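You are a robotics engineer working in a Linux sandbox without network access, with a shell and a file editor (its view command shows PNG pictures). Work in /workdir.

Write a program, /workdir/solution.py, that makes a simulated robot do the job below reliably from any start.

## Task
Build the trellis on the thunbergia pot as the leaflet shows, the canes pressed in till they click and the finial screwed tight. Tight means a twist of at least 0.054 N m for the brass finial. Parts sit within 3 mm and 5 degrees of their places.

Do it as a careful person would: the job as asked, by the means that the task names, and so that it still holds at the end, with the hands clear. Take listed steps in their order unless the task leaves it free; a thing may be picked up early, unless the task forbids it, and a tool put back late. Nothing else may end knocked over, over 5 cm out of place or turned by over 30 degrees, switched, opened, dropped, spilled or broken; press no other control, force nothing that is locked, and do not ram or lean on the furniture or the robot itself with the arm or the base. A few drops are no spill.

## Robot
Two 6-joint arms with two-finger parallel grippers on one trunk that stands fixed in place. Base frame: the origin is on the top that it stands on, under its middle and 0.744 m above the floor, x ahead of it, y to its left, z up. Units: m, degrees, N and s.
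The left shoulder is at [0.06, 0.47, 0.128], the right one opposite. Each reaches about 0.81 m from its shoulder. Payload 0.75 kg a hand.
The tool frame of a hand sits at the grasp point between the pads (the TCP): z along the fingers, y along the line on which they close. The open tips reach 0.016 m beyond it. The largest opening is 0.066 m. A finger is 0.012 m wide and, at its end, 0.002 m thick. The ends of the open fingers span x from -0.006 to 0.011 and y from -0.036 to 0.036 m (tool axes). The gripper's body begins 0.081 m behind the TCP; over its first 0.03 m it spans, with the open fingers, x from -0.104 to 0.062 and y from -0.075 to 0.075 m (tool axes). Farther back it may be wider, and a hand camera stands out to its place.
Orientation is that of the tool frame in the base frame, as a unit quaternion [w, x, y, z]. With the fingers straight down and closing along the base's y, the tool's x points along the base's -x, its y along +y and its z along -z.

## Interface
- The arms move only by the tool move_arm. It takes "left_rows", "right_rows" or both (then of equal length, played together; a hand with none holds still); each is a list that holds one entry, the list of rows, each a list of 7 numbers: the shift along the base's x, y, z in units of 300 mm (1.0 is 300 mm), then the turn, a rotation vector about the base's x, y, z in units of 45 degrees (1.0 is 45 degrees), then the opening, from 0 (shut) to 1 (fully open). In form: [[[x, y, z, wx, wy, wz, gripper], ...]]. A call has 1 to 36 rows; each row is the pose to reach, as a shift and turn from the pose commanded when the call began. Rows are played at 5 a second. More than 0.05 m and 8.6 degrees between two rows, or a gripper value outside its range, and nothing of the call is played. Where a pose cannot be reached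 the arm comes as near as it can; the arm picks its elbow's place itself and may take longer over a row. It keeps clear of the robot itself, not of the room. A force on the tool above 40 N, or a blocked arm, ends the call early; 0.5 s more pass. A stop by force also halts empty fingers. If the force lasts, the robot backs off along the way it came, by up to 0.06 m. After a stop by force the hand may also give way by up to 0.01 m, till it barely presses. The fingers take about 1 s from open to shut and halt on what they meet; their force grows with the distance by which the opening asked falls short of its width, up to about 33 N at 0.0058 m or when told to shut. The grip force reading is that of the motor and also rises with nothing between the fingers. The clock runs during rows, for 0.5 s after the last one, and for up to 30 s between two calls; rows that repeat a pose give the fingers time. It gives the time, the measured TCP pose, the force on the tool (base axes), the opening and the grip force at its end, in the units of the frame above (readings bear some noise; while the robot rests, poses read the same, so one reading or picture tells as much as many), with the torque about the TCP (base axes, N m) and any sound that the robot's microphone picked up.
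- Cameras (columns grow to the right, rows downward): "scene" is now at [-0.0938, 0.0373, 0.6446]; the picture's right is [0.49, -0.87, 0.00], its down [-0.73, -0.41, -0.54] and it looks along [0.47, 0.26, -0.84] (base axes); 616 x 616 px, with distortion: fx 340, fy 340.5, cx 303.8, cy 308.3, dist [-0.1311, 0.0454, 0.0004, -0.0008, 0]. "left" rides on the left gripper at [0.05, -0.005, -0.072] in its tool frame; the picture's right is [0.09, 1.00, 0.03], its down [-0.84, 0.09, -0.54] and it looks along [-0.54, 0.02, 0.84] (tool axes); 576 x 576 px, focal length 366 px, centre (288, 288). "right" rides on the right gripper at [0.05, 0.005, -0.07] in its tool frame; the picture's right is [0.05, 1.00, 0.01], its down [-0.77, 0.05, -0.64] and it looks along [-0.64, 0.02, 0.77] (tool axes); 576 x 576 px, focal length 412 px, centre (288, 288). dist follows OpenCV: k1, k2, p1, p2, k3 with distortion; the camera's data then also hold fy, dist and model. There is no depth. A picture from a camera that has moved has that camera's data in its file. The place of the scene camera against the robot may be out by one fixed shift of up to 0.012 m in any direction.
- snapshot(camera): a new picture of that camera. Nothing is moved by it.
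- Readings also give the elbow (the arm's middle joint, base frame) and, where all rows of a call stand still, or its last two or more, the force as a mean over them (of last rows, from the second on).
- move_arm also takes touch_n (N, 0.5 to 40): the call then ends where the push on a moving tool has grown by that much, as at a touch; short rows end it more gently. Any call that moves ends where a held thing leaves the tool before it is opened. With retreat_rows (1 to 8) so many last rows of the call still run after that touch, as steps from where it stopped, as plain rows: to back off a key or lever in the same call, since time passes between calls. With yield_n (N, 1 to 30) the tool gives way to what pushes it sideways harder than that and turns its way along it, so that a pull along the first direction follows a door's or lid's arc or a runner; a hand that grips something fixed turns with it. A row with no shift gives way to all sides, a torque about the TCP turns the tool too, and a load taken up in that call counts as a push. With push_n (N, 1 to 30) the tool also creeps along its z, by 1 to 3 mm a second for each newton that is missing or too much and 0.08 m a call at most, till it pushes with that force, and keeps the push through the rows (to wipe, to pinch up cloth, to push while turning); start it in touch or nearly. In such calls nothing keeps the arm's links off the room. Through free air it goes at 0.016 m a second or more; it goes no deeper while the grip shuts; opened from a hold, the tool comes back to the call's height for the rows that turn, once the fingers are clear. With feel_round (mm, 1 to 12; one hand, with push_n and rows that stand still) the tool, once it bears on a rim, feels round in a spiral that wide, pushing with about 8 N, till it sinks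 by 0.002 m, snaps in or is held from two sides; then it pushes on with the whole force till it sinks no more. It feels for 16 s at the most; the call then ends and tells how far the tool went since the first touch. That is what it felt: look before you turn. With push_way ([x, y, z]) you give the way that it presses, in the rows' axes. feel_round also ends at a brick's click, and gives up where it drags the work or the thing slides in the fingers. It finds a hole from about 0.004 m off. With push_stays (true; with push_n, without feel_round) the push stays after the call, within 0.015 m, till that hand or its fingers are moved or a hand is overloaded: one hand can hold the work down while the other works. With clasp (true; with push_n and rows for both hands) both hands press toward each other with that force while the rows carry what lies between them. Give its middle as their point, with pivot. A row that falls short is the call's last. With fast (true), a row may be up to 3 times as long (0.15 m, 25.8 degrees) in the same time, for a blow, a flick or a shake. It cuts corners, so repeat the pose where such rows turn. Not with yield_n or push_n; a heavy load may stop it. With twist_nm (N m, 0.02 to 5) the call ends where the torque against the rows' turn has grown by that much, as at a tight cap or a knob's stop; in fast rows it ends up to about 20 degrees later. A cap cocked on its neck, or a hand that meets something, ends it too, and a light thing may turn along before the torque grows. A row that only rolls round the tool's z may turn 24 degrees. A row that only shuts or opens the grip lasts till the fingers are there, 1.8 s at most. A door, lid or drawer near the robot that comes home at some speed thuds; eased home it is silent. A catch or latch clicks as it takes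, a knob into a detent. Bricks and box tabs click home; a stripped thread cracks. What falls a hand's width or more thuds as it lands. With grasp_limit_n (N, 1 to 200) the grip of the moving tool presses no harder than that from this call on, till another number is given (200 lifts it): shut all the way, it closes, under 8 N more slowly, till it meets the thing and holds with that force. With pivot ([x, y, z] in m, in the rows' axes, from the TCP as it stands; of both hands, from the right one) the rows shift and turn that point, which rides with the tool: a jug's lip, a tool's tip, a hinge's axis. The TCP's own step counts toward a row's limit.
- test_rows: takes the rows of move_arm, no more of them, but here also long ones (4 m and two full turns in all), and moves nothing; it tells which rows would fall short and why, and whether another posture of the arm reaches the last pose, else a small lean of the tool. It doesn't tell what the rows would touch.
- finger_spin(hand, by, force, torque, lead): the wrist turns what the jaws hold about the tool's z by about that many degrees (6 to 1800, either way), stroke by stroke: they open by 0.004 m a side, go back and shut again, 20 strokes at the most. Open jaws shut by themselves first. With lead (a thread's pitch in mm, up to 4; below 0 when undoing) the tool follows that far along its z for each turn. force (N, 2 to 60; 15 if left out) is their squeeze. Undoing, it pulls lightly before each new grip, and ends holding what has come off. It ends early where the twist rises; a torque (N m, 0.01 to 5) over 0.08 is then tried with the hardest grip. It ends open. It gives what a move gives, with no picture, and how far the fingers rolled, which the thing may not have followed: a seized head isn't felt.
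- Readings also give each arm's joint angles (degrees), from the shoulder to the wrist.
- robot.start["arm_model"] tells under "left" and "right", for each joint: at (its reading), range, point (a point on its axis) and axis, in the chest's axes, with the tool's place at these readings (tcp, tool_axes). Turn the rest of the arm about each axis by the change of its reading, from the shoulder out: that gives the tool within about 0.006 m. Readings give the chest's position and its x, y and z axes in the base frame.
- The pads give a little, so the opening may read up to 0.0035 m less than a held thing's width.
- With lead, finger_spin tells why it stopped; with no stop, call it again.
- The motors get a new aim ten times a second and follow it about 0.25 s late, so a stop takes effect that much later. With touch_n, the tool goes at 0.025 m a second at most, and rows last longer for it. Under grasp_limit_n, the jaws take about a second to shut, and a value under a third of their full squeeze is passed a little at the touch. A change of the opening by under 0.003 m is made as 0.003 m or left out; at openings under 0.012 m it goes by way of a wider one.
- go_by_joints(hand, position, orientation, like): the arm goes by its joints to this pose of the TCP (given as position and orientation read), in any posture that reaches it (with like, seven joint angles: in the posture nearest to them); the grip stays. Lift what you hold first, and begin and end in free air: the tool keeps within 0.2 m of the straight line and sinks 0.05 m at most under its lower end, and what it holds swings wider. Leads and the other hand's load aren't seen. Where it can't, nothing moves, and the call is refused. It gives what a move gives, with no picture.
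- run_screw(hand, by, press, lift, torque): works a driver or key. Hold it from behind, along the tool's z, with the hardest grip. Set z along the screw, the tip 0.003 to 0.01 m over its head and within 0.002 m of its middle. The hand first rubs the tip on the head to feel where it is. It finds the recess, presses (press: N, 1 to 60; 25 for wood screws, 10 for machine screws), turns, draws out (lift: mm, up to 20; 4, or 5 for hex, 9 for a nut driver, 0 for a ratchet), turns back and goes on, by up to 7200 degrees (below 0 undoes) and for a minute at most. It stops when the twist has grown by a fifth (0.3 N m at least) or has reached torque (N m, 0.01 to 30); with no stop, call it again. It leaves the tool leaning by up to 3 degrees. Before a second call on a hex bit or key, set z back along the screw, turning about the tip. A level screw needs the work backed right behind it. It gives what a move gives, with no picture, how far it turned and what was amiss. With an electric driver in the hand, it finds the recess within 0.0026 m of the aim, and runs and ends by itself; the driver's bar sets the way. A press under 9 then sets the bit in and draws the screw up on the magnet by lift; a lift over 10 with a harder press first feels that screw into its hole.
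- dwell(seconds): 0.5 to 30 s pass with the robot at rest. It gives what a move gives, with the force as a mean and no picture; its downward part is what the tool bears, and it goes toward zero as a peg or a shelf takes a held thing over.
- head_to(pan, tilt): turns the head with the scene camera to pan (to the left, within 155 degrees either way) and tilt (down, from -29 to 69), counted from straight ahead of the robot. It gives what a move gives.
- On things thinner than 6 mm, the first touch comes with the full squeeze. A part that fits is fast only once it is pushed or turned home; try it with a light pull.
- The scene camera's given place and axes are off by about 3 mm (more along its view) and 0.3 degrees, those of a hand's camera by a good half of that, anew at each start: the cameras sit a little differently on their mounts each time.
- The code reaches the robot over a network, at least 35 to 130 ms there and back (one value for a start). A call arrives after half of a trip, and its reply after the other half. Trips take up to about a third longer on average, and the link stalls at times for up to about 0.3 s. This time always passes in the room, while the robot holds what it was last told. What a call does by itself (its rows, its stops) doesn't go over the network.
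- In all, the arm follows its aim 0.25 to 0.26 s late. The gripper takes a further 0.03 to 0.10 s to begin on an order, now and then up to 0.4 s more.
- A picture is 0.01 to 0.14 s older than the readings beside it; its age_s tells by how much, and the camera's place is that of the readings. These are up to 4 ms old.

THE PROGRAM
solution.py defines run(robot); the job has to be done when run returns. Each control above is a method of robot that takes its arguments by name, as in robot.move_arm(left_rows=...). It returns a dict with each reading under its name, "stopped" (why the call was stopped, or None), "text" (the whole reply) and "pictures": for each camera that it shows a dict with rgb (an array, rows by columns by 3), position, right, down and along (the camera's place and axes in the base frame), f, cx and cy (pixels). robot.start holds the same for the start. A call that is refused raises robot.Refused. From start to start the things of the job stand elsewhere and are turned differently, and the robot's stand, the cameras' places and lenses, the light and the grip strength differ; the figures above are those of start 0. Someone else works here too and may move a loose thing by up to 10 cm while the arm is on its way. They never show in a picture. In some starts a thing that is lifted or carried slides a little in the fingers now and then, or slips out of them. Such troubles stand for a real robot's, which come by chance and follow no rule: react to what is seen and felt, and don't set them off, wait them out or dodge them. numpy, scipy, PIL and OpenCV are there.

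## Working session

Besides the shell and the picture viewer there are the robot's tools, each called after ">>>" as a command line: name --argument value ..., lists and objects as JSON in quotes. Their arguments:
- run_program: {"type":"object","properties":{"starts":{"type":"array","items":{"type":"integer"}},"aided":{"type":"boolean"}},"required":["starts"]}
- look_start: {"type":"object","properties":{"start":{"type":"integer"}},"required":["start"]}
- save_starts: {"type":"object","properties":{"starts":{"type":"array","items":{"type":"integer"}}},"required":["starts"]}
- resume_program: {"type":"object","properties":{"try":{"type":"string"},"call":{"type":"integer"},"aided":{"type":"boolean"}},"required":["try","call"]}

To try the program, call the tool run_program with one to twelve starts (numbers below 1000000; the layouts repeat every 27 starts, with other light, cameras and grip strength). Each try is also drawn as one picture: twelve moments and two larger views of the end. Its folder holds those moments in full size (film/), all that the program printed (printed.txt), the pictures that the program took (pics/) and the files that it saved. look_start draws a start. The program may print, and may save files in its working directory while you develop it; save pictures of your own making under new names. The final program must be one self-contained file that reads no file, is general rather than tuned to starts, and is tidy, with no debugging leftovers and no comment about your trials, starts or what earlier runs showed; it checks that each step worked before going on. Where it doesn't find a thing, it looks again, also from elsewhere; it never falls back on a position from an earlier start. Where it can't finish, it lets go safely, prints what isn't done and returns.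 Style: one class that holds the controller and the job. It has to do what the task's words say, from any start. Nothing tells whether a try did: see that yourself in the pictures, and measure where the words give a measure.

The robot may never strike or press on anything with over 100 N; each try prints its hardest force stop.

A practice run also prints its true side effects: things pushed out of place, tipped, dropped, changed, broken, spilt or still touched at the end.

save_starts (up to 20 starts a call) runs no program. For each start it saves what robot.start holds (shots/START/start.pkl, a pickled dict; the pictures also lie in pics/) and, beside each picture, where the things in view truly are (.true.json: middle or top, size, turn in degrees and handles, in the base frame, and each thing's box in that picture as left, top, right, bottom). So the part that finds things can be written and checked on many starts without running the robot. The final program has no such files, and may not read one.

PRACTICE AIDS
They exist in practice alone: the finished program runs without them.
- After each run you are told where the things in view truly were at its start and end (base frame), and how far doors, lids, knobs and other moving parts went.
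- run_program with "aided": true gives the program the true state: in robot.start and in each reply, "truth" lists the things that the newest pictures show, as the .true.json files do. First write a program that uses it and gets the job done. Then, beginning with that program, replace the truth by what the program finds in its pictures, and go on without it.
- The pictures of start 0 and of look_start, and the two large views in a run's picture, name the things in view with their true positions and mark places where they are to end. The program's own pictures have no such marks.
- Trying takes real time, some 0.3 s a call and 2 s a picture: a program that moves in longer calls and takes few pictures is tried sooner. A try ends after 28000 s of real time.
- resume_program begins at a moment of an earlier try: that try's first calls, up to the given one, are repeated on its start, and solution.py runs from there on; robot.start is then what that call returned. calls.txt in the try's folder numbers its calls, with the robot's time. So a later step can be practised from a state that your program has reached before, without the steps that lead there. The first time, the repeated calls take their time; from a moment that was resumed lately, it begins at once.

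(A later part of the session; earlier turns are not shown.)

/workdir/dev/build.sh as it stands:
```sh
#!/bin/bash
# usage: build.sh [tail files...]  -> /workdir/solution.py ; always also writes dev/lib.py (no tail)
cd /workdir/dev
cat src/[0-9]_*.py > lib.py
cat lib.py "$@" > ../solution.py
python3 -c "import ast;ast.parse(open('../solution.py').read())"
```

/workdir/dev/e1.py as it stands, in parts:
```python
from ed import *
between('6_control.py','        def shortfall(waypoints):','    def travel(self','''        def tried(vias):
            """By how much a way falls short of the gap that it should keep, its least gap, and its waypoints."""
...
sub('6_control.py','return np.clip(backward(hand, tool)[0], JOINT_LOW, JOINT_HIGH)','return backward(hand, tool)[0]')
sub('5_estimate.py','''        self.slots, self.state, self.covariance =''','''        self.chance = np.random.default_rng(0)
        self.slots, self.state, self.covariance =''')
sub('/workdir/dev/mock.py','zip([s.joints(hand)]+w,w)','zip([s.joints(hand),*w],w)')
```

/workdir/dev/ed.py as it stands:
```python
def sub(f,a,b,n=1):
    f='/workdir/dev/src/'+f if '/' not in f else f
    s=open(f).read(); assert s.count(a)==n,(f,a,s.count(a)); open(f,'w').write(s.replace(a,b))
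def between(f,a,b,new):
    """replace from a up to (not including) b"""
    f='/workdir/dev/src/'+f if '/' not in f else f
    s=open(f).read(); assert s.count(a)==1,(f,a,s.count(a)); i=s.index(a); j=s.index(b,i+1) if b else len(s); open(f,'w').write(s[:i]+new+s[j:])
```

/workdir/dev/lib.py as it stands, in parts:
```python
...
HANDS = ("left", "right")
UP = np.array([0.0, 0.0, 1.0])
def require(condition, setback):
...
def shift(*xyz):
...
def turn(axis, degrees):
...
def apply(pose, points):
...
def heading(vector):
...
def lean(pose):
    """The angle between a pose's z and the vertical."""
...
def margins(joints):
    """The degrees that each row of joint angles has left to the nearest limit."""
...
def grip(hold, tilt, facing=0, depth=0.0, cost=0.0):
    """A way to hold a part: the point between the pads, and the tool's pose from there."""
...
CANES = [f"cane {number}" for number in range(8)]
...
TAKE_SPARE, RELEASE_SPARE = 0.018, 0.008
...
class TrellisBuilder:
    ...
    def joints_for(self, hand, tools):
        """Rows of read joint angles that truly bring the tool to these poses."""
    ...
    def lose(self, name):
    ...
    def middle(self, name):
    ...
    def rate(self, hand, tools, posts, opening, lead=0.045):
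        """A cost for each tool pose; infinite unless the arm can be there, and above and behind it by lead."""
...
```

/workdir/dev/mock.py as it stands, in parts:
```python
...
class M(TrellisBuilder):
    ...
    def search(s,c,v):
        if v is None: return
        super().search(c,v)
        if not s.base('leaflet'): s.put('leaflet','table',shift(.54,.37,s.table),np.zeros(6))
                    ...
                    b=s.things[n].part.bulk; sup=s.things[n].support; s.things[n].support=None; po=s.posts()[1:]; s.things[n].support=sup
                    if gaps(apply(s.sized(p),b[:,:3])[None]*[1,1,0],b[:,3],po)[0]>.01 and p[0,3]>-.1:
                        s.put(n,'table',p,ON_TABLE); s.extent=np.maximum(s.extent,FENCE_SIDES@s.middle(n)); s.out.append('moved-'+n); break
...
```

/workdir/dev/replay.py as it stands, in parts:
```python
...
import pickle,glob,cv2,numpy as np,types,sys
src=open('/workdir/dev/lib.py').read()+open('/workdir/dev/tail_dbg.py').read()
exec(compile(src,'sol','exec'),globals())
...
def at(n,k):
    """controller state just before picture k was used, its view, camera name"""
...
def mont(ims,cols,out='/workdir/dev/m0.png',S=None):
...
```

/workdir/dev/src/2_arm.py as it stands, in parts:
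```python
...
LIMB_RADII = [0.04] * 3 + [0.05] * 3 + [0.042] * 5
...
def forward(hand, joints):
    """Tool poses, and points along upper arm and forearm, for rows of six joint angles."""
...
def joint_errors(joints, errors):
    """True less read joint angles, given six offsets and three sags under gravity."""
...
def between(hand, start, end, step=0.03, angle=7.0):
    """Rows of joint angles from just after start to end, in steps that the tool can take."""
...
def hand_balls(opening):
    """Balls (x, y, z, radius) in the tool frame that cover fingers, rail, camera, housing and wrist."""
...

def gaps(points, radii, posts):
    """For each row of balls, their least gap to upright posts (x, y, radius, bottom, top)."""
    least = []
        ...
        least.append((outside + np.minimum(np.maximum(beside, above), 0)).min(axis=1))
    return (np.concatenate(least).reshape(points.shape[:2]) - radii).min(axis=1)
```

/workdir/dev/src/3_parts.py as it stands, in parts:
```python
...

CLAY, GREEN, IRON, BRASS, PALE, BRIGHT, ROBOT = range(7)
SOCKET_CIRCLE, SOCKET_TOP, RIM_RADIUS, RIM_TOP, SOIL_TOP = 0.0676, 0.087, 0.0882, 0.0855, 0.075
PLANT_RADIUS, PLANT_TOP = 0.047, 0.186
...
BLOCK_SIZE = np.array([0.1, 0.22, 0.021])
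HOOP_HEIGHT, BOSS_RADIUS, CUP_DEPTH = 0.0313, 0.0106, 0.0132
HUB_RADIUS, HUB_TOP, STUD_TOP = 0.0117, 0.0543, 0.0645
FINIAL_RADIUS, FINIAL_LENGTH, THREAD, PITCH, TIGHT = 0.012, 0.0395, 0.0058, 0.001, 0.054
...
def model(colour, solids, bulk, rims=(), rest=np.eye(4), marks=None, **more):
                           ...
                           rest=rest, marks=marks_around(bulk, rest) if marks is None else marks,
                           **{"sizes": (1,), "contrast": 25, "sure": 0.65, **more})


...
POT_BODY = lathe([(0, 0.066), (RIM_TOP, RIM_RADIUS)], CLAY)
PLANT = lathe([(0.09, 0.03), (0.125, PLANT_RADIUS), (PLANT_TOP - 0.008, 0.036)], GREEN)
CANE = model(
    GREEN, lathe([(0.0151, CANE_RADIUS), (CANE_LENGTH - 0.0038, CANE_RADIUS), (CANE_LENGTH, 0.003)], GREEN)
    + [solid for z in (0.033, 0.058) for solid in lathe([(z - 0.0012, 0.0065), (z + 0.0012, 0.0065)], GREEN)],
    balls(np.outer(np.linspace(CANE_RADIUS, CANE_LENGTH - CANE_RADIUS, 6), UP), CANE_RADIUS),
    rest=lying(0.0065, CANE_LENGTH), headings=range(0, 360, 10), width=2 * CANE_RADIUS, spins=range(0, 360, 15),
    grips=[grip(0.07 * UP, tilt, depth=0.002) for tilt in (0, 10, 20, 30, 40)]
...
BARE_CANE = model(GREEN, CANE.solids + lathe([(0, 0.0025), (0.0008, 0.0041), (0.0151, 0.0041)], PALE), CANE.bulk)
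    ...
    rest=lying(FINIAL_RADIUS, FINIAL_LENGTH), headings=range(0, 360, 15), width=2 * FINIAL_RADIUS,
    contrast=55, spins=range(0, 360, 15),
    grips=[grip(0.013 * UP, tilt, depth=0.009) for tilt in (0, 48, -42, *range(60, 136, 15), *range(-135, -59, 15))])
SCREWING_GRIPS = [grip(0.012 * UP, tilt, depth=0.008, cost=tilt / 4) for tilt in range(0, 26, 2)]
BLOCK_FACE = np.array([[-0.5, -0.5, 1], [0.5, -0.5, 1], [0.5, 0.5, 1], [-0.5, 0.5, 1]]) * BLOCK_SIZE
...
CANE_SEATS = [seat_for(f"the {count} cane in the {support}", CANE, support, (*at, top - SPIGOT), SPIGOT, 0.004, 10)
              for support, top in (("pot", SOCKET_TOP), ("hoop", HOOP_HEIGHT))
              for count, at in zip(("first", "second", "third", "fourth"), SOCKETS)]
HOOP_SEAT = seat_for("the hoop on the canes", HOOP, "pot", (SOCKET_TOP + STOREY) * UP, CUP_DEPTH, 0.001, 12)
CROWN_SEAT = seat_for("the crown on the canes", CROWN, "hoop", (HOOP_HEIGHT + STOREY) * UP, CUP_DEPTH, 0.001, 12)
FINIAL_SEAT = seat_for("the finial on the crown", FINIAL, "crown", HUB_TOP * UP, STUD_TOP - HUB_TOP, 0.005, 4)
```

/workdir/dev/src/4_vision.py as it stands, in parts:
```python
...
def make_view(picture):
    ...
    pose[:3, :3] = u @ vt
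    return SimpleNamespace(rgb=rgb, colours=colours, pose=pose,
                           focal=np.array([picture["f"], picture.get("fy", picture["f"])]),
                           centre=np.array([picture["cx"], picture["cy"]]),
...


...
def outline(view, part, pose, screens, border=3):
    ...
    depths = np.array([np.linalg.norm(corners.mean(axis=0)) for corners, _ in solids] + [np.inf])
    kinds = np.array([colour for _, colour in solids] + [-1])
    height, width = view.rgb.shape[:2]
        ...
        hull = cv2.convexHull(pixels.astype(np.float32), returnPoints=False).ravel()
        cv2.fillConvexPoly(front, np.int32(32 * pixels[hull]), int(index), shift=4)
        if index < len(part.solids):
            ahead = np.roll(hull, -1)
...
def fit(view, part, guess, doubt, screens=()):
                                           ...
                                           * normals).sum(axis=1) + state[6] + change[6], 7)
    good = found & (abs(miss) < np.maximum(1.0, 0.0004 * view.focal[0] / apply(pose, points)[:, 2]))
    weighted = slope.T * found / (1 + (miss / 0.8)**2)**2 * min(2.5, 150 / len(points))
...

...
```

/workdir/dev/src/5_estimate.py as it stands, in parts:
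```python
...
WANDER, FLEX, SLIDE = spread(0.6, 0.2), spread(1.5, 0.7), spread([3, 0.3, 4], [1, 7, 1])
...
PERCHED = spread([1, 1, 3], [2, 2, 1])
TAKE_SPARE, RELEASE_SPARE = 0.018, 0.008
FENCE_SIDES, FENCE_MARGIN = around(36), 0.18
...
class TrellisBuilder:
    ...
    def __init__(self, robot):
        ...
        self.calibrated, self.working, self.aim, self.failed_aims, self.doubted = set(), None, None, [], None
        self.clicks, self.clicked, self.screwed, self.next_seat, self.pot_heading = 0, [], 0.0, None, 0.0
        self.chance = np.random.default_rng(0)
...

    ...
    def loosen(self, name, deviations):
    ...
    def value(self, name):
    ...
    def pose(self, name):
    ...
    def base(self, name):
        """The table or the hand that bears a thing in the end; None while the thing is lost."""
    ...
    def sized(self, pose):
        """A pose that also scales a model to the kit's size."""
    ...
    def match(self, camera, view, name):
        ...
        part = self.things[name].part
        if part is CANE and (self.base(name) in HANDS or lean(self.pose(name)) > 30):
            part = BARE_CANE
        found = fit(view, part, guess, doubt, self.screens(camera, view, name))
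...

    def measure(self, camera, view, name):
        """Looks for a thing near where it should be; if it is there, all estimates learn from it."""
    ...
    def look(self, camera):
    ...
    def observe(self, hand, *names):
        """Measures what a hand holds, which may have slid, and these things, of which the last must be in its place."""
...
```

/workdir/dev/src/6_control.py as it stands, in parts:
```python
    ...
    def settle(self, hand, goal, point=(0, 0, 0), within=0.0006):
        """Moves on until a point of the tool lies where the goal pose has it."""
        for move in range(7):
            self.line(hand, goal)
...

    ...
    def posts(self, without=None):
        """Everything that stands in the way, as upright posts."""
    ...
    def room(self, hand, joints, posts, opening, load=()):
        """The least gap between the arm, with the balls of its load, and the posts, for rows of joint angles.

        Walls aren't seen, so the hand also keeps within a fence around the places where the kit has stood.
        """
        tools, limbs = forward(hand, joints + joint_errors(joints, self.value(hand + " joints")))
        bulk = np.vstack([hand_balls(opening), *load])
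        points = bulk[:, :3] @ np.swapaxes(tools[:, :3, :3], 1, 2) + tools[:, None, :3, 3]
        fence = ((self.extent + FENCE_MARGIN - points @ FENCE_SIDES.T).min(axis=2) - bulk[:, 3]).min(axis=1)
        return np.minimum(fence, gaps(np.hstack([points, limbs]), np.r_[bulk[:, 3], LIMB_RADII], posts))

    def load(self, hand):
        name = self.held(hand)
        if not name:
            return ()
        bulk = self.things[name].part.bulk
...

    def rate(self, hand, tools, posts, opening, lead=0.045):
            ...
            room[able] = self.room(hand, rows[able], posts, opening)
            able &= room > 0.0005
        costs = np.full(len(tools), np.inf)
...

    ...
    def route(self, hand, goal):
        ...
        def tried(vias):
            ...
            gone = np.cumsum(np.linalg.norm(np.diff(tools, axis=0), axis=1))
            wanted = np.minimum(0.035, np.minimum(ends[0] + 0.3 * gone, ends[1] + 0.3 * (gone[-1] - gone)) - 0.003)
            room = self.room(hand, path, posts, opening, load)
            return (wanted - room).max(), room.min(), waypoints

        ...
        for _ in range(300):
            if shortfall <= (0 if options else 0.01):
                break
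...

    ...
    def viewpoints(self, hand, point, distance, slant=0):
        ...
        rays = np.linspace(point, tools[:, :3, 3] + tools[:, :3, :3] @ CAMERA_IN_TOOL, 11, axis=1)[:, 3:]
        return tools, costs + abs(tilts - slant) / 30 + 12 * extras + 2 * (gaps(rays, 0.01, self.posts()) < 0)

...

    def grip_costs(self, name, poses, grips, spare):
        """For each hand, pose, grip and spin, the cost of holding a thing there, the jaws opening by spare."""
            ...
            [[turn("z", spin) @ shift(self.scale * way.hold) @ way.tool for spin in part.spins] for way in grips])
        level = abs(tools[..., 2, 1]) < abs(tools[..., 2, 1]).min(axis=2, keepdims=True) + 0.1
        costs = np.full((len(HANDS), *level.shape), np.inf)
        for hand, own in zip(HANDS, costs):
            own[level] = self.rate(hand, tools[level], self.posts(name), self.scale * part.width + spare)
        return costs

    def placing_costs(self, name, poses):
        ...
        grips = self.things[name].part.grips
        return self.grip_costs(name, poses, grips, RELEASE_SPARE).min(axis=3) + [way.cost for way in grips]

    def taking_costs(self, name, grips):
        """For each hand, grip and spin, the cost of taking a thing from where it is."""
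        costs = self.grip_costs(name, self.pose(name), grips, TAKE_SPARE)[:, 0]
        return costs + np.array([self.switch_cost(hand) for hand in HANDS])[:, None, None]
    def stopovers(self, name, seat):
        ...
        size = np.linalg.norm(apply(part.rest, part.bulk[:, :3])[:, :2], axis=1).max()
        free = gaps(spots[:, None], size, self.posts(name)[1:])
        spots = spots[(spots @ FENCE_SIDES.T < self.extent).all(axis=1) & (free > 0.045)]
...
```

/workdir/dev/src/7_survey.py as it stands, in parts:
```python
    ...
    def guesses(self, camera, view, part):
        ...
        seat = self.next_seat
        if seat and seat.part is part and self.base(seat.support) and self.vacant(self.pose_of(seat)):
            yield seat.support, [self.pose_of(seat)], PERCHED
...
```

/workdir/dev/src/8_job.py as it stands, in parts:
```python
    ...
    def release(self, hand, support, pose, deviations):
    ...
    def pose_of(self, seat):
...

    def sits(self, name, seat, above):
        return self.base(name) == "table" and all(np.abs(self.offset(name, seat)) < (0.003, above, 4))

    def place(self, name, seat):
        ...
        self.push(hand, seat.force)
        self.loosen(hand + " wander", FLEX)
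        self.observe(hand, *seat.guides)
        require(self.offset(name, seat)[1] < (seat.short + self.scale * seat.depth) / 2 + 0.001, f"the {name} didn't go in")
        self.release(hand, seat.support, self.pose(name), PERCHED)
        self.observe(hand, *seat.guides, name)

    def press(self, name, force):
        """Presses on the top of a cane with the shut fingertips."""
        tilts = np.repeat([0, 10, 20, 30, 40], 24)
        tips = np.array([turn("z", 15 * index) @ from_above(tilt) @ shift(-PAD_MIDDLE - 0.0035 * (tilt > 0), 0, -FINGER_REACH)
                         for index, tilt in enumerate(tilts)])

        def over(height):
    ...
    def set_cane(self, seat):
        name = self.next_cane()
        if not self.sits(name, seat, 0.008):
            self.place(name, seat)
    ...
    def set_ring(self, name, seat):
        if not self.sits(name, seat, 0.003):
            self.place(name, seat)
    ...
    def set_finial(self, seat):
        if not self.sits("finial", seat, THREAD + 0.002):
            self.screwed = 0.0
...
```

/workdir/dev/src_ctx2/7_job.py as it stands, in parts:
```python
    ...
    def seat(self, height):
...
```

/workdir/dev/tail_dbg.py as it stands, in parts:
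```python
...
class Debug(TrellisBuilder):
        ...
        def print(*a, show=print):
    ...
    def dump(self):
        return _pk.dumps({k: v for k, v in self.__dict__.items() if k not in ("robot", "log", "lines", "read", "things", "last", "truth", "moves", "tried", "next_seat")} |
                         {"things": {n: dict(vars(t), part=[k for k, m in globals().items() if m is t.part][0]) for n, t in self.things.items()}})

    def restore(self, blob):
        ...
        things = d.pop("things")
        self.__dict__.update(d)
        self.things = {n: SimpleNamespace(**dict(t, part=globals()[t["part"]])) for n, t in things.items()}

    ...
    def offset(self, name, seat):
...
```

```bash
cd /workdir/dev && cat > e2.py <<'EOF'
from ed import *
sub('3_parts.py','CLAY, GREEN, IRON, BRASS, PALE, BRIGHT, ROBOT = range(7)','CLAY, GREEN, IRON, BRASS, PALE, BRIGHT, ROBOT, LEAF = range(8)')
sub('3_parts.py','(PLANT_TOP - 0.008, 0.036)], GREEN)','(PLANT_TOP - 0.008, 0.036)], LEAF)')
sub('3_parts.py','0.0313, 0.0106, 0.0132','0.0313, 0.0106, 0.0124')
sub('3_parts.py','"sure": 0.65, **more','"sure": 0.65, "blur": 0.0004, **more')
sub('3_parts.py','    contrast=55, spins','    contrast=55, blur=0.0008, spins')
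sub('3_parts.py','*range(60, 136, 15), *range(-135, -59, 15)','*range(60, 136, 11), *range(-126, -59, 11)')
sub('4_vision.py','''        cv2.fillConvexPoly(front, np.int32(32 * pixels[hull]), int(index), shift=4)
''','''        behind = front.copy() if colour == LEAF else None
        cv2.fillConvexPoly(front, np.int32(32 * pixels[hull]), int(index), shift=4)
        if colour == LEAF:
            front = np.where(view.leafy, front, behind)
''')
sub('4_vision.py','kinds = np.array([colour for _, colour in solids] + [-1])','kinds = np.array([GREEN if colour == LEAF else colour for _, colour in solids] + [-1])')
sub('4_vision.py','''    return SimpleNamespace(rgb=rgb, colours=colours, pose=pose,
''','''    leafy = cv2.resize(cv2.erode(colours[GREEN], np.ones((5, 5))), None, fx=2, fy=2) > 8
    return SimpleNamespace(rgb=rgb, colours=colours, leafy=leafy, pose=pose,
''')
sub('4_vision.py','np.maximum(1.0, 0.0004 * view','np.maximum(1.0, part.blur * view')
sub('5_estimate.py','TAKE_SPARE, RELEASE_SPARE = 0.018, 0.008','TAKE_SPARE, RELEASE_SPARE = 0.013, 0.008')
sub('5_estimate.py','''        if part is CANE and (self.base(name) in HANDS or lean(self.pose(name)) > 30):
            part = BARE_CANE''','''        if part is CANE and self.things[name].support != "block" and not self.sits(name, self.next_seat, 0.008, 0.008):
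            part = BARE_CANE''')
sub('2_arm.py','''def gaps(points, radii, posts):
    """For each row of balls, their least gap to upright posts (x, y, radius, bottom, top)."""''','''def gaps(points, posts):
    """For each point, its least gap to upright posts (x, y, radius, bottom, top)."""''')
sub('2_arm.py','return (np.concatenate(least).reshape(points.shape[:2]) - radii).min(axis=1)','return np.concatenate(least).reshape(points.shape[:-1])')
between('6_control.py','        """The least gap between the arm','    def load(self','''        """The least gap between the arm, with the balls of its load, and the posts, for rows of joint angles.

        Gaps count for less at the bulky parts, whose places are less sure than the fingers'.
        Walls aren't seen, so the hand also keeps within a fence around the places where the kit has stood.
        """
        tools, limbs = forward(hand, joints + joint_errors(joints, self.value(hand + " joints")))
        bulk = np.vstack([hand_balls(opening), *load])
        points = bulk[:, :3] @ np.swapaxes(tools[:, :3, :3], 1, 2) + tools[:, None, :3, 3]
        fence = ((self.extent + FENCE_MARGIN - points @ FENCE_SIDES.T).min(axis=2) - bulk[:, 3]).min(axis=1)
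        radii = np.r_[bulk[:, 3], LIMB_RADII]
        free = (gaps(np.hstack([points, limbs]), posts) - radii) * (0.018 / radii).clip(max=1)
        return np.minimum(fence, free.min(axis=1))

''')
sub('6_control.py','(gaps(rays, 0.01, self.posts()) < 0)','(gaps(rays, self.posts()).min(axis=1) < 0.01)')
sub('6_control.py','free = gaps(spots[:, None], size, self.posts(name)[1:])','free = gaps(spots, self.posts(name)[1:]) - size')
sub('6_control.py','np.minimum(0.035, np.minimum(ends[0] + 0.3 * gone, ends[1] + 0.3 * (gone[-1] - gone)) - 0.003)','np.minimum(0.025, np.minimum(ends[0] + 0.2 * gone, ends[1] + 0.2 * (gone[-1] - gone)) - 0.002)')
sub('6_control.py','return (wanted - room).max(), room.min(), waypoints','return ((wanted - room) / (room.clip(0) + 0.004)).max(), room.min(), waypoints')
sub('6_control.py','(0 if options else 0.01)','(0 if options else 0.3)')
sub('6_control.py','able &= room > 0.0005','able &= room > 0.001')
sub('8_job.py','''    def sits(self, name, seat, above):
        return self.base(name) == "table" and all(np.abs(self.offset(name, seat)) < (0.003, above, 4))
''','''    def sits(self, name, seat, above, beside=0.003):
        return (self.base(name) and self.base(seat.support)
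                and all(np.abs(self.offset(name, seat)) < (beside, above, 1500 * beside)))
''')
between('8_job.py','''        self.loosen(hand + " wander", FLEX)''','    def press(self','''        self.loosen(hand + " wander", FLEX)
        self.loosen(name, SLIDE / 3)
        view = self.look(hand)
        for other in (*seat.guides, name):
            self.measure(hand, view, other)
        beside, above, _ = self.offset(name, seat)
        require(self.clicks > len(self.clicked) or beside < 0.007 and above < (seat.short + seat.depth) / 2 + 0.001,
                f"the {name} didn't go in")
        self.release(hand, seat.support, shift(max(0, above) * UP) @ self.pose_of(seat) @ spin, PERCHED)
        self.observe(hand, *seat.guides, name)

''')
sub('8_job.py','if not self.sits(name, seat, 0.008):','if self.base(name) in HANDS or not self.sits(name, seat, 0.008):')
sub('8_job.py','if not self.sits(name, seat, 0.003):','if self.base(name) in HANDS or not self.sits(name, seat, 0.003):')
sub('8_job.py','if not self.sits("finial", seat, THREAD + 0.002):','if self.base("finial") in HANDS or not self.sits("finial", seat, THREAD + 0.002):')
sub('5_estimate.py','self.next_seat, self.pot_heading = 0, [], 0.0, None, 0.0','self.next_seat, self.pot_heading = 0, [], 0.0, CANE_SEATS[0], 0.0')
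sub('7_survey.py','if seat and seat.part is part','if seat.part is part')
sub('6_control.py','for move in range(7):','for move in range(11):')
sub('/workdir/dev/mock.py',"gaps(apply(s.sized(p),b[:,:3])[None]*[1,1,0],b[:,3],po)[0]>.01","(gaps(apply(s.sized(p),b[:,:3])*[1,1,0],po)-b[:,3]).min()>.01")
sub('/workdir/dev/tail_dbg.py',''' |
                         {"things"''',''' |
                         {"seat": self.next_seat.title, "things"''')
sub('/workdir/dev/tail_dbg.py','''        self.__dict__.update(d)
''','''        self.next_seat = ([x for x in CANE_SEATS + [HOOP_SEAT, CROWN_SEAT, FINIAL_SEAT] if x.title == d.get("seat")] + CANE_SEATS)[0]
        self.__dict__.update(d)
''')
EOF
python3 e2.py && ./build.sh tail_dbg.py && (OMP_NUM_THREADS=1 python3 mock.py "range(0,14)" > o1.txt & OMP_NUM_THREADS=1 python3 mock.py "range(14,27)" > o2.txt; wait; cat o1.txt o2.txt | cut -c1-330)
```

```text
0 LLLLho:L0(0.7)>0(1.2) LLLLcr:L10(0.3)>10(0.2) fi:L14(1.5)>14(1.6) fi:L48(0.9)>42(0.5) fi:L0(1.0) 21s
1 LLLLho:L0(0.9)>0(1.2) LLLLcr:L0(0.1)>0(0.3) fi:L30(1.1)>60(0.5) fi:L0(1.0) 15s
2 LLLLho:L0(0.7)>0(1.2) LLLLcr:L0(0.2)>0(0.5) fi:R8(1.4)>8(1.8) fi:L48(1.0)>42(0.5) fi:L0(1.1) 21s
3 LLLLho:L0(0.8)>0(1.3) LLLLcr:L10(0.2)>10(0.2) fi:R19(1.1)>71(1.1) fi:L4(1.8) 16s
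4 LLLLho:L0(0.8)>0(1.2) LLLRcr:L0(0.2)>0(0.4) fi:R30(1.3)>60(0.8) fi:L0(1.1) 19s
5 ca:R20(0.1)>20(1.0) pR20 LLRho:L0(0.9)>0(1.2) RLLRcr:L10(0.1)>10(0.3) fi:R30(1.6)>60(0.5) fi:L10(1.2) 27s
6 LLLLho:L0(1.1)>0(1.3) LLLLcr:L0(0.2)>0(0.4) [ROUTE 0 at 29/31] fi:L42(1.5)>48(0.4) fi:L0(1.1) 17s
7 LLRRho:L0(1.0)>0(1.3) LRRRcr:L10(0.1)>10(0.4) fi:R48(0.9)>42(0.6) fi:L12(1.0) 24s
8 LLLLho:L0(1.0)>0(1.3) LLLLcr:L0(0.2)>0(0.3) fi:R8(1.5)>82(1.7) fi:L0(0.8) 18s
9 ca:L0(0.7)>0(1.1) pL10 LLRho:L0(0.9)>0(1.3) LLLRcr:L20(0.1)>20(0.1) fi:R19(1.4)>71(0.4) fi:L16(0.9) 27s
10 LLLLho:L0(0.7)>0(1.2) LLLLcr:L0(0.1)>0(0.5) fi:L19(2.8)>71(1.5) fi:L0(1.1) 18s
11 LLLLho:L0(1.0)>0(1.2) LLLLcr:L0(0.2)>0(0.3) fi:L30(1.5)>60(0.4) fi:L0(0.9) 22s
12 ca:R0(0.1)>0(1.2) pR10 RRRho:L0(0.8)>0(1.3) RRRRcr:L30(0.1)>30(0.1) fi:R48(1.2)>42(0.5) fi:R18(1.1) 16s
13 LLLLho:L0(0.8)>0(1.2) LLLLcr:L0(0.2)>0(0.3) fi:L48(0.9)>42(0.5) fi:L0(0.9) 18s
14 LLca:R20(0.1)>20(1.1) pR20 Rho:L0(1.0)>0(1.2) ca:L30(1.0)>30(0.0) pL0 RRRcr:L10(0.1)>10(0.4) fi:R30(1.5)>60(0.6) fi:L4(1.4) 24s
15 LLRRho:L0(1.0)>0(1.2) LLRRcr:L0(0.2)>0(0.6) fi:L48(2.4)>42(0.5) fi:L0(1.8) 22s
16 LLLRho:L0(1.0)>0(1.2) LLLRcr:L0(0.1)>0(0.5) fi:L19(1.3)>71(0.5) fi:L0(1.4) 24s
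17 LLLLho:L0(0.9)>0(1.2) LLLLcr:L0(0.1)>0(0.4) fi:R19(1.6)>71(1.0) fi:L0(1.1) 14s
18 LLLLho:L0(0.7)>0(1.2) LLLLcr:L10(0.4)>10(0.2) fi:L8(1.4)>82(0.4) fi:L0(1.1) 15s
19 LLRRho:L0(1.0)>0(1.2) RRRRcr:L10(0.1)>10(0.3) fi:R19(1.7)>71(0.5) fi:L8(1.2) 24s
20 LLLca:L0(0.1)>0(1.0) pL10 ho:L0(0.8)>0(1.2) LLLLcr:L20(0.1)>20(0.1) he finial on the crown: no hand gets at the finial 34s
21 LLLLho:L0(0.8)>0(1.2) LLLLcr:L10(0.2)>10(0.4) fi:L19(1.3)>71(0.3) fi:L12(1.3) 17s
22 LLLLho:L0(0.7)>0(1.2) LLLLcr:L20(0.3)>20(0.1) fi:L3(1.9)>93(1.1) fi:L12(1.1) 17s
23 LLRca:R1(0.1)>0(1.0) pR10 ho:L0(0.8)>0(1.2) Rca:L10(1.2)>10(0.1) pL10 LRcr:L20(0.1)>20(0.2) fi:R30(1.3)>60(0.4) fi:L14(0.9) 25s
24 LLLLho:L0(1.0)>0(1.3) LLLLcr:L20(0.2)>20(0.2) fi:R8(1.4)>82(0.6) fi:L20(0.9) 18s
25 LLLLho:L0(0.8)>0(1.2) LLLLcr:L0(0.1)>0(0.4) fi:L30(1.4)>60(0.6) fi:L0(1.0) 17s
26 LLLLho:L0(0.7)>0(1.2) LLLLcr:L0(0.1)>0(0.5) fi:L19(1.7)>71(1.4) fi:L0(1.2) 17s
```

```bash
cd /workdir/dev && cat > t32.py <<'EOF'
from replay import *
import json
b,v,c=at(23,6)
for n in CANES: b.lose(n)
t=[t for t in json.load(open(glob.glob('/workdir/shots/20/pics/*scene*.true.json')[0])) if 'finial' in str(t)]
print(t)
p=b.pose('finial'); print(b.middle('finial')*1e3,heading(p[:3,2]),b.scale); p=shift(.0062,.0018,0)@p
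po=b.posts('finial'); op=b.scale*.024+.013
for hand in HANDS:
  for tilt in range(-135,140,5):
    g=grip(0.013*UP,tilt,depth=.009)
    for sp in (0,180,10,-10,170,190):
        t=p@turn('z',sp)@shift(b.scale*g.hold)@g.tool
        if t[2,2]>.1: continue
        j=b.joints_for(hand,t[None]); r=[(b.room(hand,j,po[a:e],op)*1e3).round(1)[0] for a,e in ((0,1),(1,3),(3,16),(16,999))]
        if margins(j)[0]>-8 and min(r)>-3: print(hand,g.tilt,sp,np.degrees(j[0]).round(),margins(j).round(),np.array(r),b.rate(hand,t[None],po,op),b.rate(hand,t[None],po,op,0))
im=cv2.imread(glob.glob('/workdir/shots/20/pics/*scene.png')[0])[...,::-1]
mont([im,v.raw],2,S=600)
EOF
python3 t32.py
```

```text
[]
[-51.52  59.12   5.37] -113.5254457909015 0.9957938189927205
left -130 180 [100.  10. 137. 118.   9.  49.] [-5.] [ 4.4  3.6 42.8  2.6] [inf] [inf]
left -130 170 [ 95.  12. 135.  95.  19.  74.] [5.] [ 1.1  3.3 39.6  0.5] [inf] [inf]
left -125 180 [101.  10. 133.  65.   7. 103.] [-7.] [ 4.4  3.4 38.8  8.3] [inf] [inf]
left -125 170 [ 95.  11. 132.  70.  19.  99.] [5.] [ 1.1  1.5 35.3  6.2] [5.56] [5.56]
left -120 180 [101.  10. 130.  26.  12. 142.] [-2.] [ 4.5  1.  34.5 14.2] [inf] [inf]
left -120 170 [ 96.  12. 128.  49.  21. 120.] [7.] [ 1.1 -2.4 31.  12.2] [inf] [inf]
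left -120 190 [ 107.   10.  131.  -34.    9. -159.] [-5.] [ 1.1  3.8 38.8 16.2] [inf] [inf]
left -115 180 [102.  11. 126.  12.  19. 156.] [5.] [ 4.5 -2.6 30.  20.2] [inf] [inf]
left -115 190 [ 108.   11.  127.  -24.   17. -168.] [-2.] [ 1.2  3.  34.9 22.2] [inf] [inf]
left -110 190 [ 108.   12.  123.  -20.   25. -172.] [-6.] [ 1.2  0.7 30.4 26. ] [inf] [inf]
left -105 190 [ 109.   14.  119.  -18.   32. -174.] [-8.] [ 1.3 -1.8 25.9 25.5] [inf] [inf]
left 105 10 [109.  14. 118. -18.  33.   6.] [19.] [ 2.  -1.   8.7 25.4] [inf] [inf]
left 110 10 [108.  13. 122. -20.  25.   8.] [11.] [ 2.2  1.7  9.9 25.8] [3.82] [3.82]
left 115 0 [102.  11. 125.  12.  20. -23.] [6.] [ 5.8 -1.1  0.5 26.1] [inf] [inf]
left 115 10 [108.  11. 126. -23.  18.  11.] [4.] [ 2.4  2.2 12.5 26.2] [5.4] [5.4]
left 120 0 [102.  10. 129.  24.  13. -36.] [-1.] [ 6.   2.1  5.3 23.1] [inf] [inf]
left 120 10 [107.  10. 130. -32.  10.  19.] [-4.] [ 2.6  2.2 16.1 24.4] [inf] [inf]
left 120 -10 [ 96.  12. 127.  48.  22. -58.] [8.] [ 2.6 -0.7 -1.8 19.6] [inf] [inf]
left 125 0 [101.  10. 132.  59.   8. -71.] [-6.] [ 6.2  2.  10.9 15.8] [inf] [inf]
left 125 -10 [ 95.  11. 131.  68.  19. -78.] [5.] [ 2.8  1.9  4.6 14.8] [5.13] [5.13]
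left 130 0 [ 100.   10.  136.  113.    9. -126.] [-5.] [ 6.4  2.  16.9  8.3] [inf] [inf]
left 130 -10 [  95.   11.  134.   92.   19. -103.] [5.] [ 3.   2.3 11.1  7.3] [5.] [5.]
left 135 -10 [  94.   12.  137.  113.   22. -124.] [2.] [ 3.2  2.2 17.7 -0.4] [inf] [inf]
```

View /workdir/dev/m0.png

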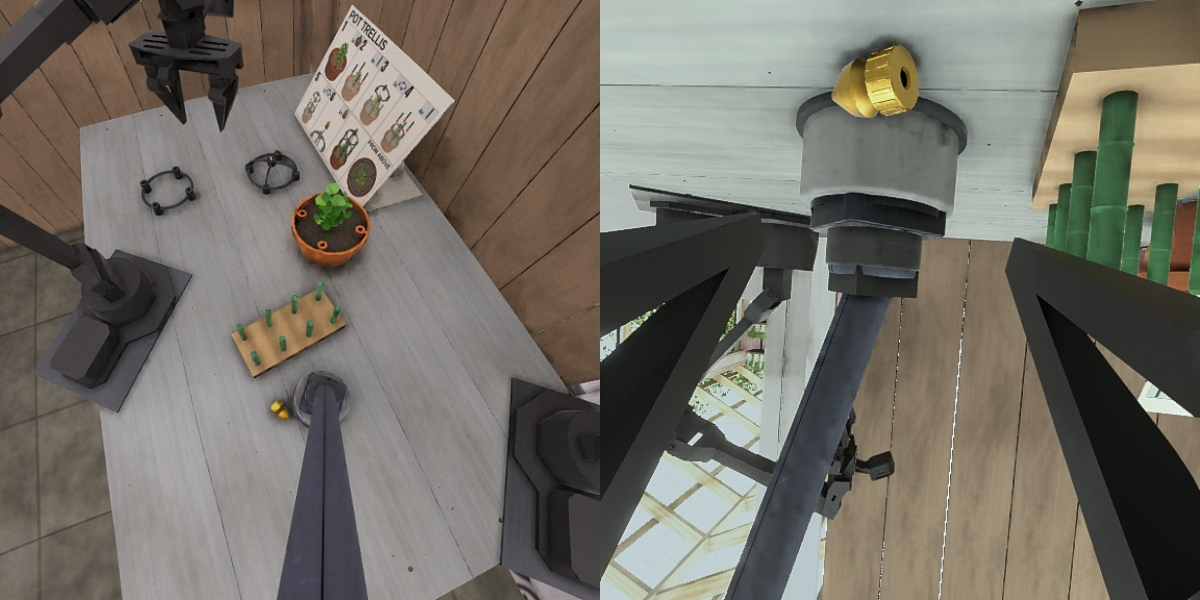

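```bash
cd /workdir/dev && cat > e3.py <<'EOF'
from ed import *
between('3_parts.py','    contrast=55, blur','SCREWING_GRIPS','''    contrast=55, blur=0.0008, spins=range(0, 360, 10),
    grips=[grip(0.013 * UP, tilt, depth=0.009) for tilt in (0, *range(50, 131, 10), *range(-122, -41, 10))]
    + [grip(0.005 * UP, tilt, depth=0.0105, cost=2) for tilt in (75, 90, 105, 115, -105, -115)])
''')
sub('6_control.py','def grip_costs(self, name, poses, grips, spare):','def grip_costs(self, name, poses, grips, spare, askew):')
sub('6_control.py','''        level = abs(tools[..., 2, 1]) < abs(tools[..., 2, 1]).min(axis=2, keepdims=True) + 0.1
''','''        slope = abs(tools[..., 2, 1]) - abs(tools[..., 2, 1]).min(axis=2, keepdims=True)
        level = slope < askew
''')
sub('6_control.py','''self.scale * part.width + spare)
        return costs
''','''self.scale * part.width + spare)
        return costs + 6 * slope
''')
sub('6_control.py','grips, RELEASE_SPARE).min','grips, RELEASE_SPARE, 0.1).min')
sub('6_control.py','grips, TAKE_SPARE)[:, 0]','grips, TAKE_SPARE, 0.4)[:, 0]')
EOF
python3 e3.py && ./build.sh tail_dbg.py && (OMP_NUM_THREADS=1 python3 mock.py "[20,2]" > o1.txt & OMP_NUM_THREADS=1 python3 mock.py "[10,6,0]" > o2.txt; wait; cat o1.txt o2.txt | cut -c1-330)
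```

```text
20 LLLca:L0(0.1)>0(1.0) pL10 ho:L0(0.8)>0(1.2) LLLLcr:L20(0.1)>20(0.1) fi:L18(2.2)>15(1.2) fi:L48(0.9)>42(0.4) fi:L18(0.8) 23s
2 LLLLho:L0(0.7)>0(1.2) LLLLcr:L0(0.2)>0(0.5) fi:R10(1.5)>10(1.8) fi:L48(1.0)>42(0.5) fi:L0(1.1) 26s
10 LLLLho:L0(0.7)>0(1.2) LLLLcr:L0(0.1)>0(0.5) fi:L18(2.6)>72(1.5) fi:L0(1.1) 18s
6 LLLLho:L0(1.1)>0(1.3) LLLLcr:L0(0.2)>0(0.4) [ROUTE 2 at 30/32] fi:L40(1.5)>50(0.4) fi:L0(1.1) 17s
0 LLLLho:L0(0.7)>0(1.2) LLLLcr:L10(0.3)>10(0.2) fi:L10(2.5)>92(0.8) fi:L0(1.0) 16s
```

>>> run_program --starts '[12,24,5,20]' --aided true

```text
start 12: the program ran to its end; ended at 1235 s after 529 calls; force stops 0; side effects: none; picture: runs/025_start12/film.png
truly, at the start (base frame, m): thunbergia pot middle [0.243, -0.014, 0.081], turned 163.0 degrees; trellis hoop middle [0.145, 0.196, 0.006], turned -20.0 degrees; trellis crown middle [0.428, 0.188, 0.022], turned -21.0 degrees; trellis cane middle [0.19, -0.13, 0.039], turned 83.0 degrees; trellis cane middle [0.242, -0.158, 0.039], turned -25.0 degrees; trellis cane middle [0.293, -0.185, 0.039], turned -1.0 degrees; trellis cane middle [0.345, -0.213, 0.039], turned 48.0 degrees; trellis cane middle [0.163, -0.181, 0.039], turned 27.0 degrees; trellis cane middle [0.214, -0.209, 0.039], turned 111.0 degrees; trellis cane middle [0.265, -0.237, 0.039], turned 123.0 degrees; trellis cane middle [0.317, -0.264, 0.039], turned 9.0 degrees; brass finial middle [0.217, -0.276, 0.002], turned -155.0 degrees; cane block middle [0.254, -0.197, 0.001], turned -118.0 degrees; leaflet middle [0.7, 0.22, 0.13], turned -96.0 degrees
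truly, at the end (base frame, m): thunbergia pot middle [0.265, -0.059, 0.081], turned -170.0 degrees; trellis hoop middle [0.265, -0.059, 0.15], turned 100.0 degrees; trellis crown middle [0.265, -0.06, 0.255], turned 100.0 degrees; trellis cane middle [0.227, -0.113, 0.193], turned -178.0 degrees; trellis cane middle [0.319, -0.097, 0.193], turned 14.0 degrees; trellis cane middle [0.211, -0.021, 0.104], turned 22.0 degrees; trellis cane middle [0.303, -0.005, 0.104], turned 74.0 degrees; trellis cane middle [0.319, -0.097, 0.104], turned 50.0 degrees; trellis cane middle [0.303, -0.005, 0.193], turned 45.0 degrees; trellis cane middle [0.227, -0.113, 0.104], turned -115.0 degrees; trellis cane middle [0.211, -0.021, 0.193], turned 172.0 degrees; brass finial middle [0.265, -0.06, 0.298], turned 156.0 degrees; cane block middle [0.254, -0.196, 0.001], turned -119.0 degrees
23 Setback with the first cane in the pot: the right arm fell short of its aim
42 Setback with the first cane in the pot: the cane 4 didn't go in
117 Setback with the third cane in the pot: the pot doesn't show where it was
190 Setback with the hoop on the canes: the left arm fell short of its aim
352 Setback with the crown on the canes: the hoop doesn't show where it was
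387 Setback with the finial on the crown: the finial doesn't show in the right hand
395 Setback with the finial on the crown: the finial doesn't show in the right hand
404 Setback with the finial on the crown: the finial doesn't show in the right hand
435 Setback with the finial on the crown: the crown doesn't show where it was
463 Setback with the finial on the crown: the crown doesn't show where it was
495 Setback with the finial on the crown: the crown isn't found
527 Setback with the finial on the crown: the crown isn't found
529 Not done: the finial on the crown

start 24: the program ran to its end; ended at 721 s after 402 calls; force stops 0; side effects: none; picture: runs/025_start24/film.png
truly, at the start (base frame, m): thunbergia pot middle [0.382, 0.081, 0.08], turned -165.0 degrees; trellis hoop middle [0.249, 0.24, 0.007], turned 43.0 degrees; trellis crown middle [0.435, 0.443, 0.023], turned -50.0 degrees; trellis cane middle [0.118, 0.159, 0.039], turned 84.0 degrees; trellis cane middle [0.145, 0.11, 0.039], turned 1.0 degrees; trellis cane middle [0.171, 0.061, 0.039], turned 164.0 degrees; trellis cane middle [0.198, 0.012, 0.039], turned -126.0 degrees; trellis cane middle [0.069, 0.132, 0.039], turned -27.0 degrees; trellis cane middle [0.096, 0.083, 0.039], turned -18.0 degrees; trellis cane middle [0.122, 0.034, 0.039], turned -161.0 degrees; trellis cane middle [0.149, -0.015, 0.039], turned 72.0 degrees; brass finial middle [0.326, -0.108, 0.004], turned -4.0 degrees; cane block middle [0.134, 0.072, 0.003], turned -152.0 degrees
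truly, at the end (base frame, m): thunbergia pot middle [0.372, 0.083, 0.08], turned -164.0 degrees; trellis hoop middle [0.372, 0.083, 0.145], turned -74.0 degrees; trellis crown middle [0.435, 0.443, 0.023], turned -50.0 degrees; trellis cane middle [0.204, 0.139, -0.002], turned -66.0 degrees; trellis cane middle [0.341, 0.027, 0.101], turned 0.0 degrees; trellis cane middle [0.402, 0.138, 0.101], turned 137.0 degrees; trellis cane middle [0.403, 0.138, 0.186], turned 23.0 degrees; trellis cane middle [0.427, 0.053, 0.186], turned -47.0 degrees; trellis cane middle [0.341, 0.028, 0.186], turned 84.0 degrees; trellis cane middle [0.316, 0.113, 0.101], turned -70.0 degrees; trellis cane middle [0.427, 0.052, 0.101], turned -136.0 degrees; brass finial middle [0.326, -0.108, 0.004], turned -4.0 degrees
7 Setback with the first cane in the pot: the pot doesn't show where it was
176 Setback with the hoop on the canes: the left arm fell short of its aim
238 Setback with the second cane in the hoop: the cane 7 slipped out of the left hand
295 Setback with the third cane in the hoop: the hoop doesn't show where it was
356 Setback with the fourth cane in the hoop: the cane 7 doesn't show where it was
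363 Setback with the fourth cane in the hoop: the cane 7 doesn't show where it was
370 Setback with the fourth cane in the hoop: the cane 7 doesn't show where it was
378 Setback with the fourth cane in the hoop: the cane 7 doesn't show where it was
386 Setback with the fourth cane in the hoop: the cane 7 doesn't show where it was
393 Setback with the fourth cane in the hoop: the cane 7 doesn't show where it was
400 Setback with the fourth cane in the hoop: the cane 7 doesn't show where it was
402 Not done: the fourth cane in the hoop; the crown on the canes; the finial on the crown

start 5: the program ran to its end; ended at 1120 s after 601 calls; force stops 0; side effects: tr finial is still touched; picture: runs/025_start5/film.png
truly, at the start (base frame, m): thunbergia pot middle [0.273, 0.061, 0.083], turned -82.0 degrees; trellis hoop middle [0.208, 0.344, 0.006], turned -87.0 degrees; trellis crown middle [0.393, 0.347, 0.023], turned 55.0 degrees; trellis cane middle [0.122, -0.15, 0.04], turned 166.0 degrees; trellis cane middle [0.181, -0.142, 0.04], turned -25.0 degrees; trellis cane middle [0.24, -0.134, 0.04], turned 40.0 degrees; trellis cane middle [0.298, -0.126, 0.04], turned 89.0 degrees; trellis cane middle [0.13, -0.208, 0.04], turned -155.0 degrees; trellis cane middle [0.189, -0.2, 0.04], turned -50.0 degrees; trellis cane middle [0.247, -0.192, 0.04], turned -35.0 degrees; trellis cane middle [0.306, -0.185, 0.04], turned 122.0 degrees; brass finial middle [0.39, -0.187, 0.003], turned 180.0 degrees; cane block middle [0.214, -0.167, 0.002], turned -82.0 degrees; leaflet middle [0.615, 0.365, 0.114], turned -92.0 degrees
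truly, at the end (base frame, m): thunbergia pot middle [0.275, 0.06, 0.083], turned -82.0 degrees; trellis hoop middle [0.274, 0.06, 0.153], turned -172.0 degrees; trellis crown middle [0.227, -0.416, 0.315], turned -110.0 degrees; trellis cane middle [0.315, 0.113, 0.106], turned 114.0 degrees; trellis cane middle [0.221, 0.1, 0.106], turned 14.0 degrees; trellis cane middle [0.315, 0.113, 0.196], turned 89.0 degrees; trellis cane middle [0.234, 0.007, 0.196], turned 163.0 degrees; trellis cane middle [0.328, 0.019, 0.106], turned 136.0 degrees; trellis cane middle [0.221, 0.101, 0.196], turned 63.0 degrees; trellis cane middle [0.328, 0.019, 0.196], turned -137.0 degrees; trellis cane middle [0.234, 0.006, 0.106], turned 129.0 degrees; brass finial middle [0.181, -0.429, 0.322], turned 65.0 degrees; cane block middle [0.211, -0.152, 0.002], turned -79.0 degrees
6 Setback with the first cane in the pot: the pot doesn't show where it was
42 Setback with the first cane in the pot: the cane 3 didn't go in
293 Setback with the third cane in the hoop: the cane 4 slipped out of the left hand
377 Setback with the fourth cane in the hoop: the left arm fell short of its aim
447 Setback with the finial on the crown: the finial didn't go in
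471 Setback with the finial on the crown: the finial doesn't show in the right hand
478 Setback with the finial on the crown: the crown doesn't show where it was
507 Setback with the finial on the crown: the crown isn't found
536 Setback with the finial on the crown: the crown isn't found
567 Setback with the finial on the crown: the crown isn't found
599 Setback with the finial on the crown: the crown isn't found
601 lf.tool(support) if support in HANDS else self.pose(support)
                                                       ~~~~~~~~~^^^^^^^^^
  File "solution.py", line 670, in pose
    thing = self.things[name]
            ~~~~~~~~~~~^^^^^^
KeyError: None

start 20: the program ran to its end; ended at 1163 s after 511 calls; force stops 0; side effects: none; picture: runs/025_start20/film.png
truly, at the start (base frame, m): thunbergia pot middle [0.356, 0.092, 0.088], turned 135.0 degrees; trellis hoop middle [0.372, 0.544, 0.011], turned 141.0 degrees; trellis crown middle [0.531, 0.302, 0.028], turned 142.0 degrees; trellis cane middle [0.063, 0.183, 0.045], turned 39.0 degrees; trellis cane middle [0.108, 0.145, 0.045], turned -136.0 degrees; trellis cane middle [0.153, 0.106, 0.045], turned -140.0 degrees; trellis cane middle [0.197, 0.068, 0.045], turned 17.0 degrees; trellis cane middle [0.025, 0.139, 0.045], turned -180.0 degrees; trellis cane middle [0.07, 0.1, 0.045], turned 36.0 degrees; trellis cane middle [0.114, 0.062, 0.045], turned 5.0 degrees; trellis cane middle [0.159, 0.023, 0.045], turned 132.0 degrees; brass finial middle [-0.044, 0.064, 0.008], turned -125.0 degrees; cane block middle [0.111, 0.103, 0.006], turned -131.0 degrees
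truly, at the end (base frame, m): thunbergia pot middle [0.357, 0.091, 0.088], turned 134.0 degrees; trellis hoop middle [0.357, 0.091, 0.157], turned -46.0 degrees; trellis crown middle [0.357, 0.091, 0.263], turned 44.0 degrees; trellis cane middle [0.357, 0.025, 0.2], turned 169.0 degrees; trellis cane middle [0.358, 0.158, 0.2], turned -143.0 degrees; trellis cane middle [0.291, 0.092, 0.2], turned -144.0 degrees; trellis cane middle [0.424, 0.091, 0.11], turned 33.0 degrees; trellis cane middle [0.424, 0.091, 0.2], turned 153.0 degrees; trellis cane middle [0.356, 0.025, 0.11], turned 20.0 degrees; trellis cane middle [0.29, 0.092, 0.11], turned -43.0 degrees; trellis cane middle [0.358, 0.158, 0.11], turned 77.0 degrees; brass finial middle [0.357, 0.091, 0.309], turned 64.0 degrees
149 Setback with the hoop on the canes: the hoop doesn't show where it was
350 Setback with the finial on the crown: the left arm fell short of its aim
365 Setback with the finial on the crown: the left arm fell short of its aim
405 Setback with the finial on the crown: the finial doesn't show in the left hand
411 Setback with the finial on the crown: the finial doesn't show in the left hand
426 Setback with the finial on the crown: the finial didn't go in
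486 Setback with the finial on the crown: the crown doesn't show where it was
509 Setback with the finial on the crown: the finial isn't down on the crown
511 Not done: the finial on the crown
```

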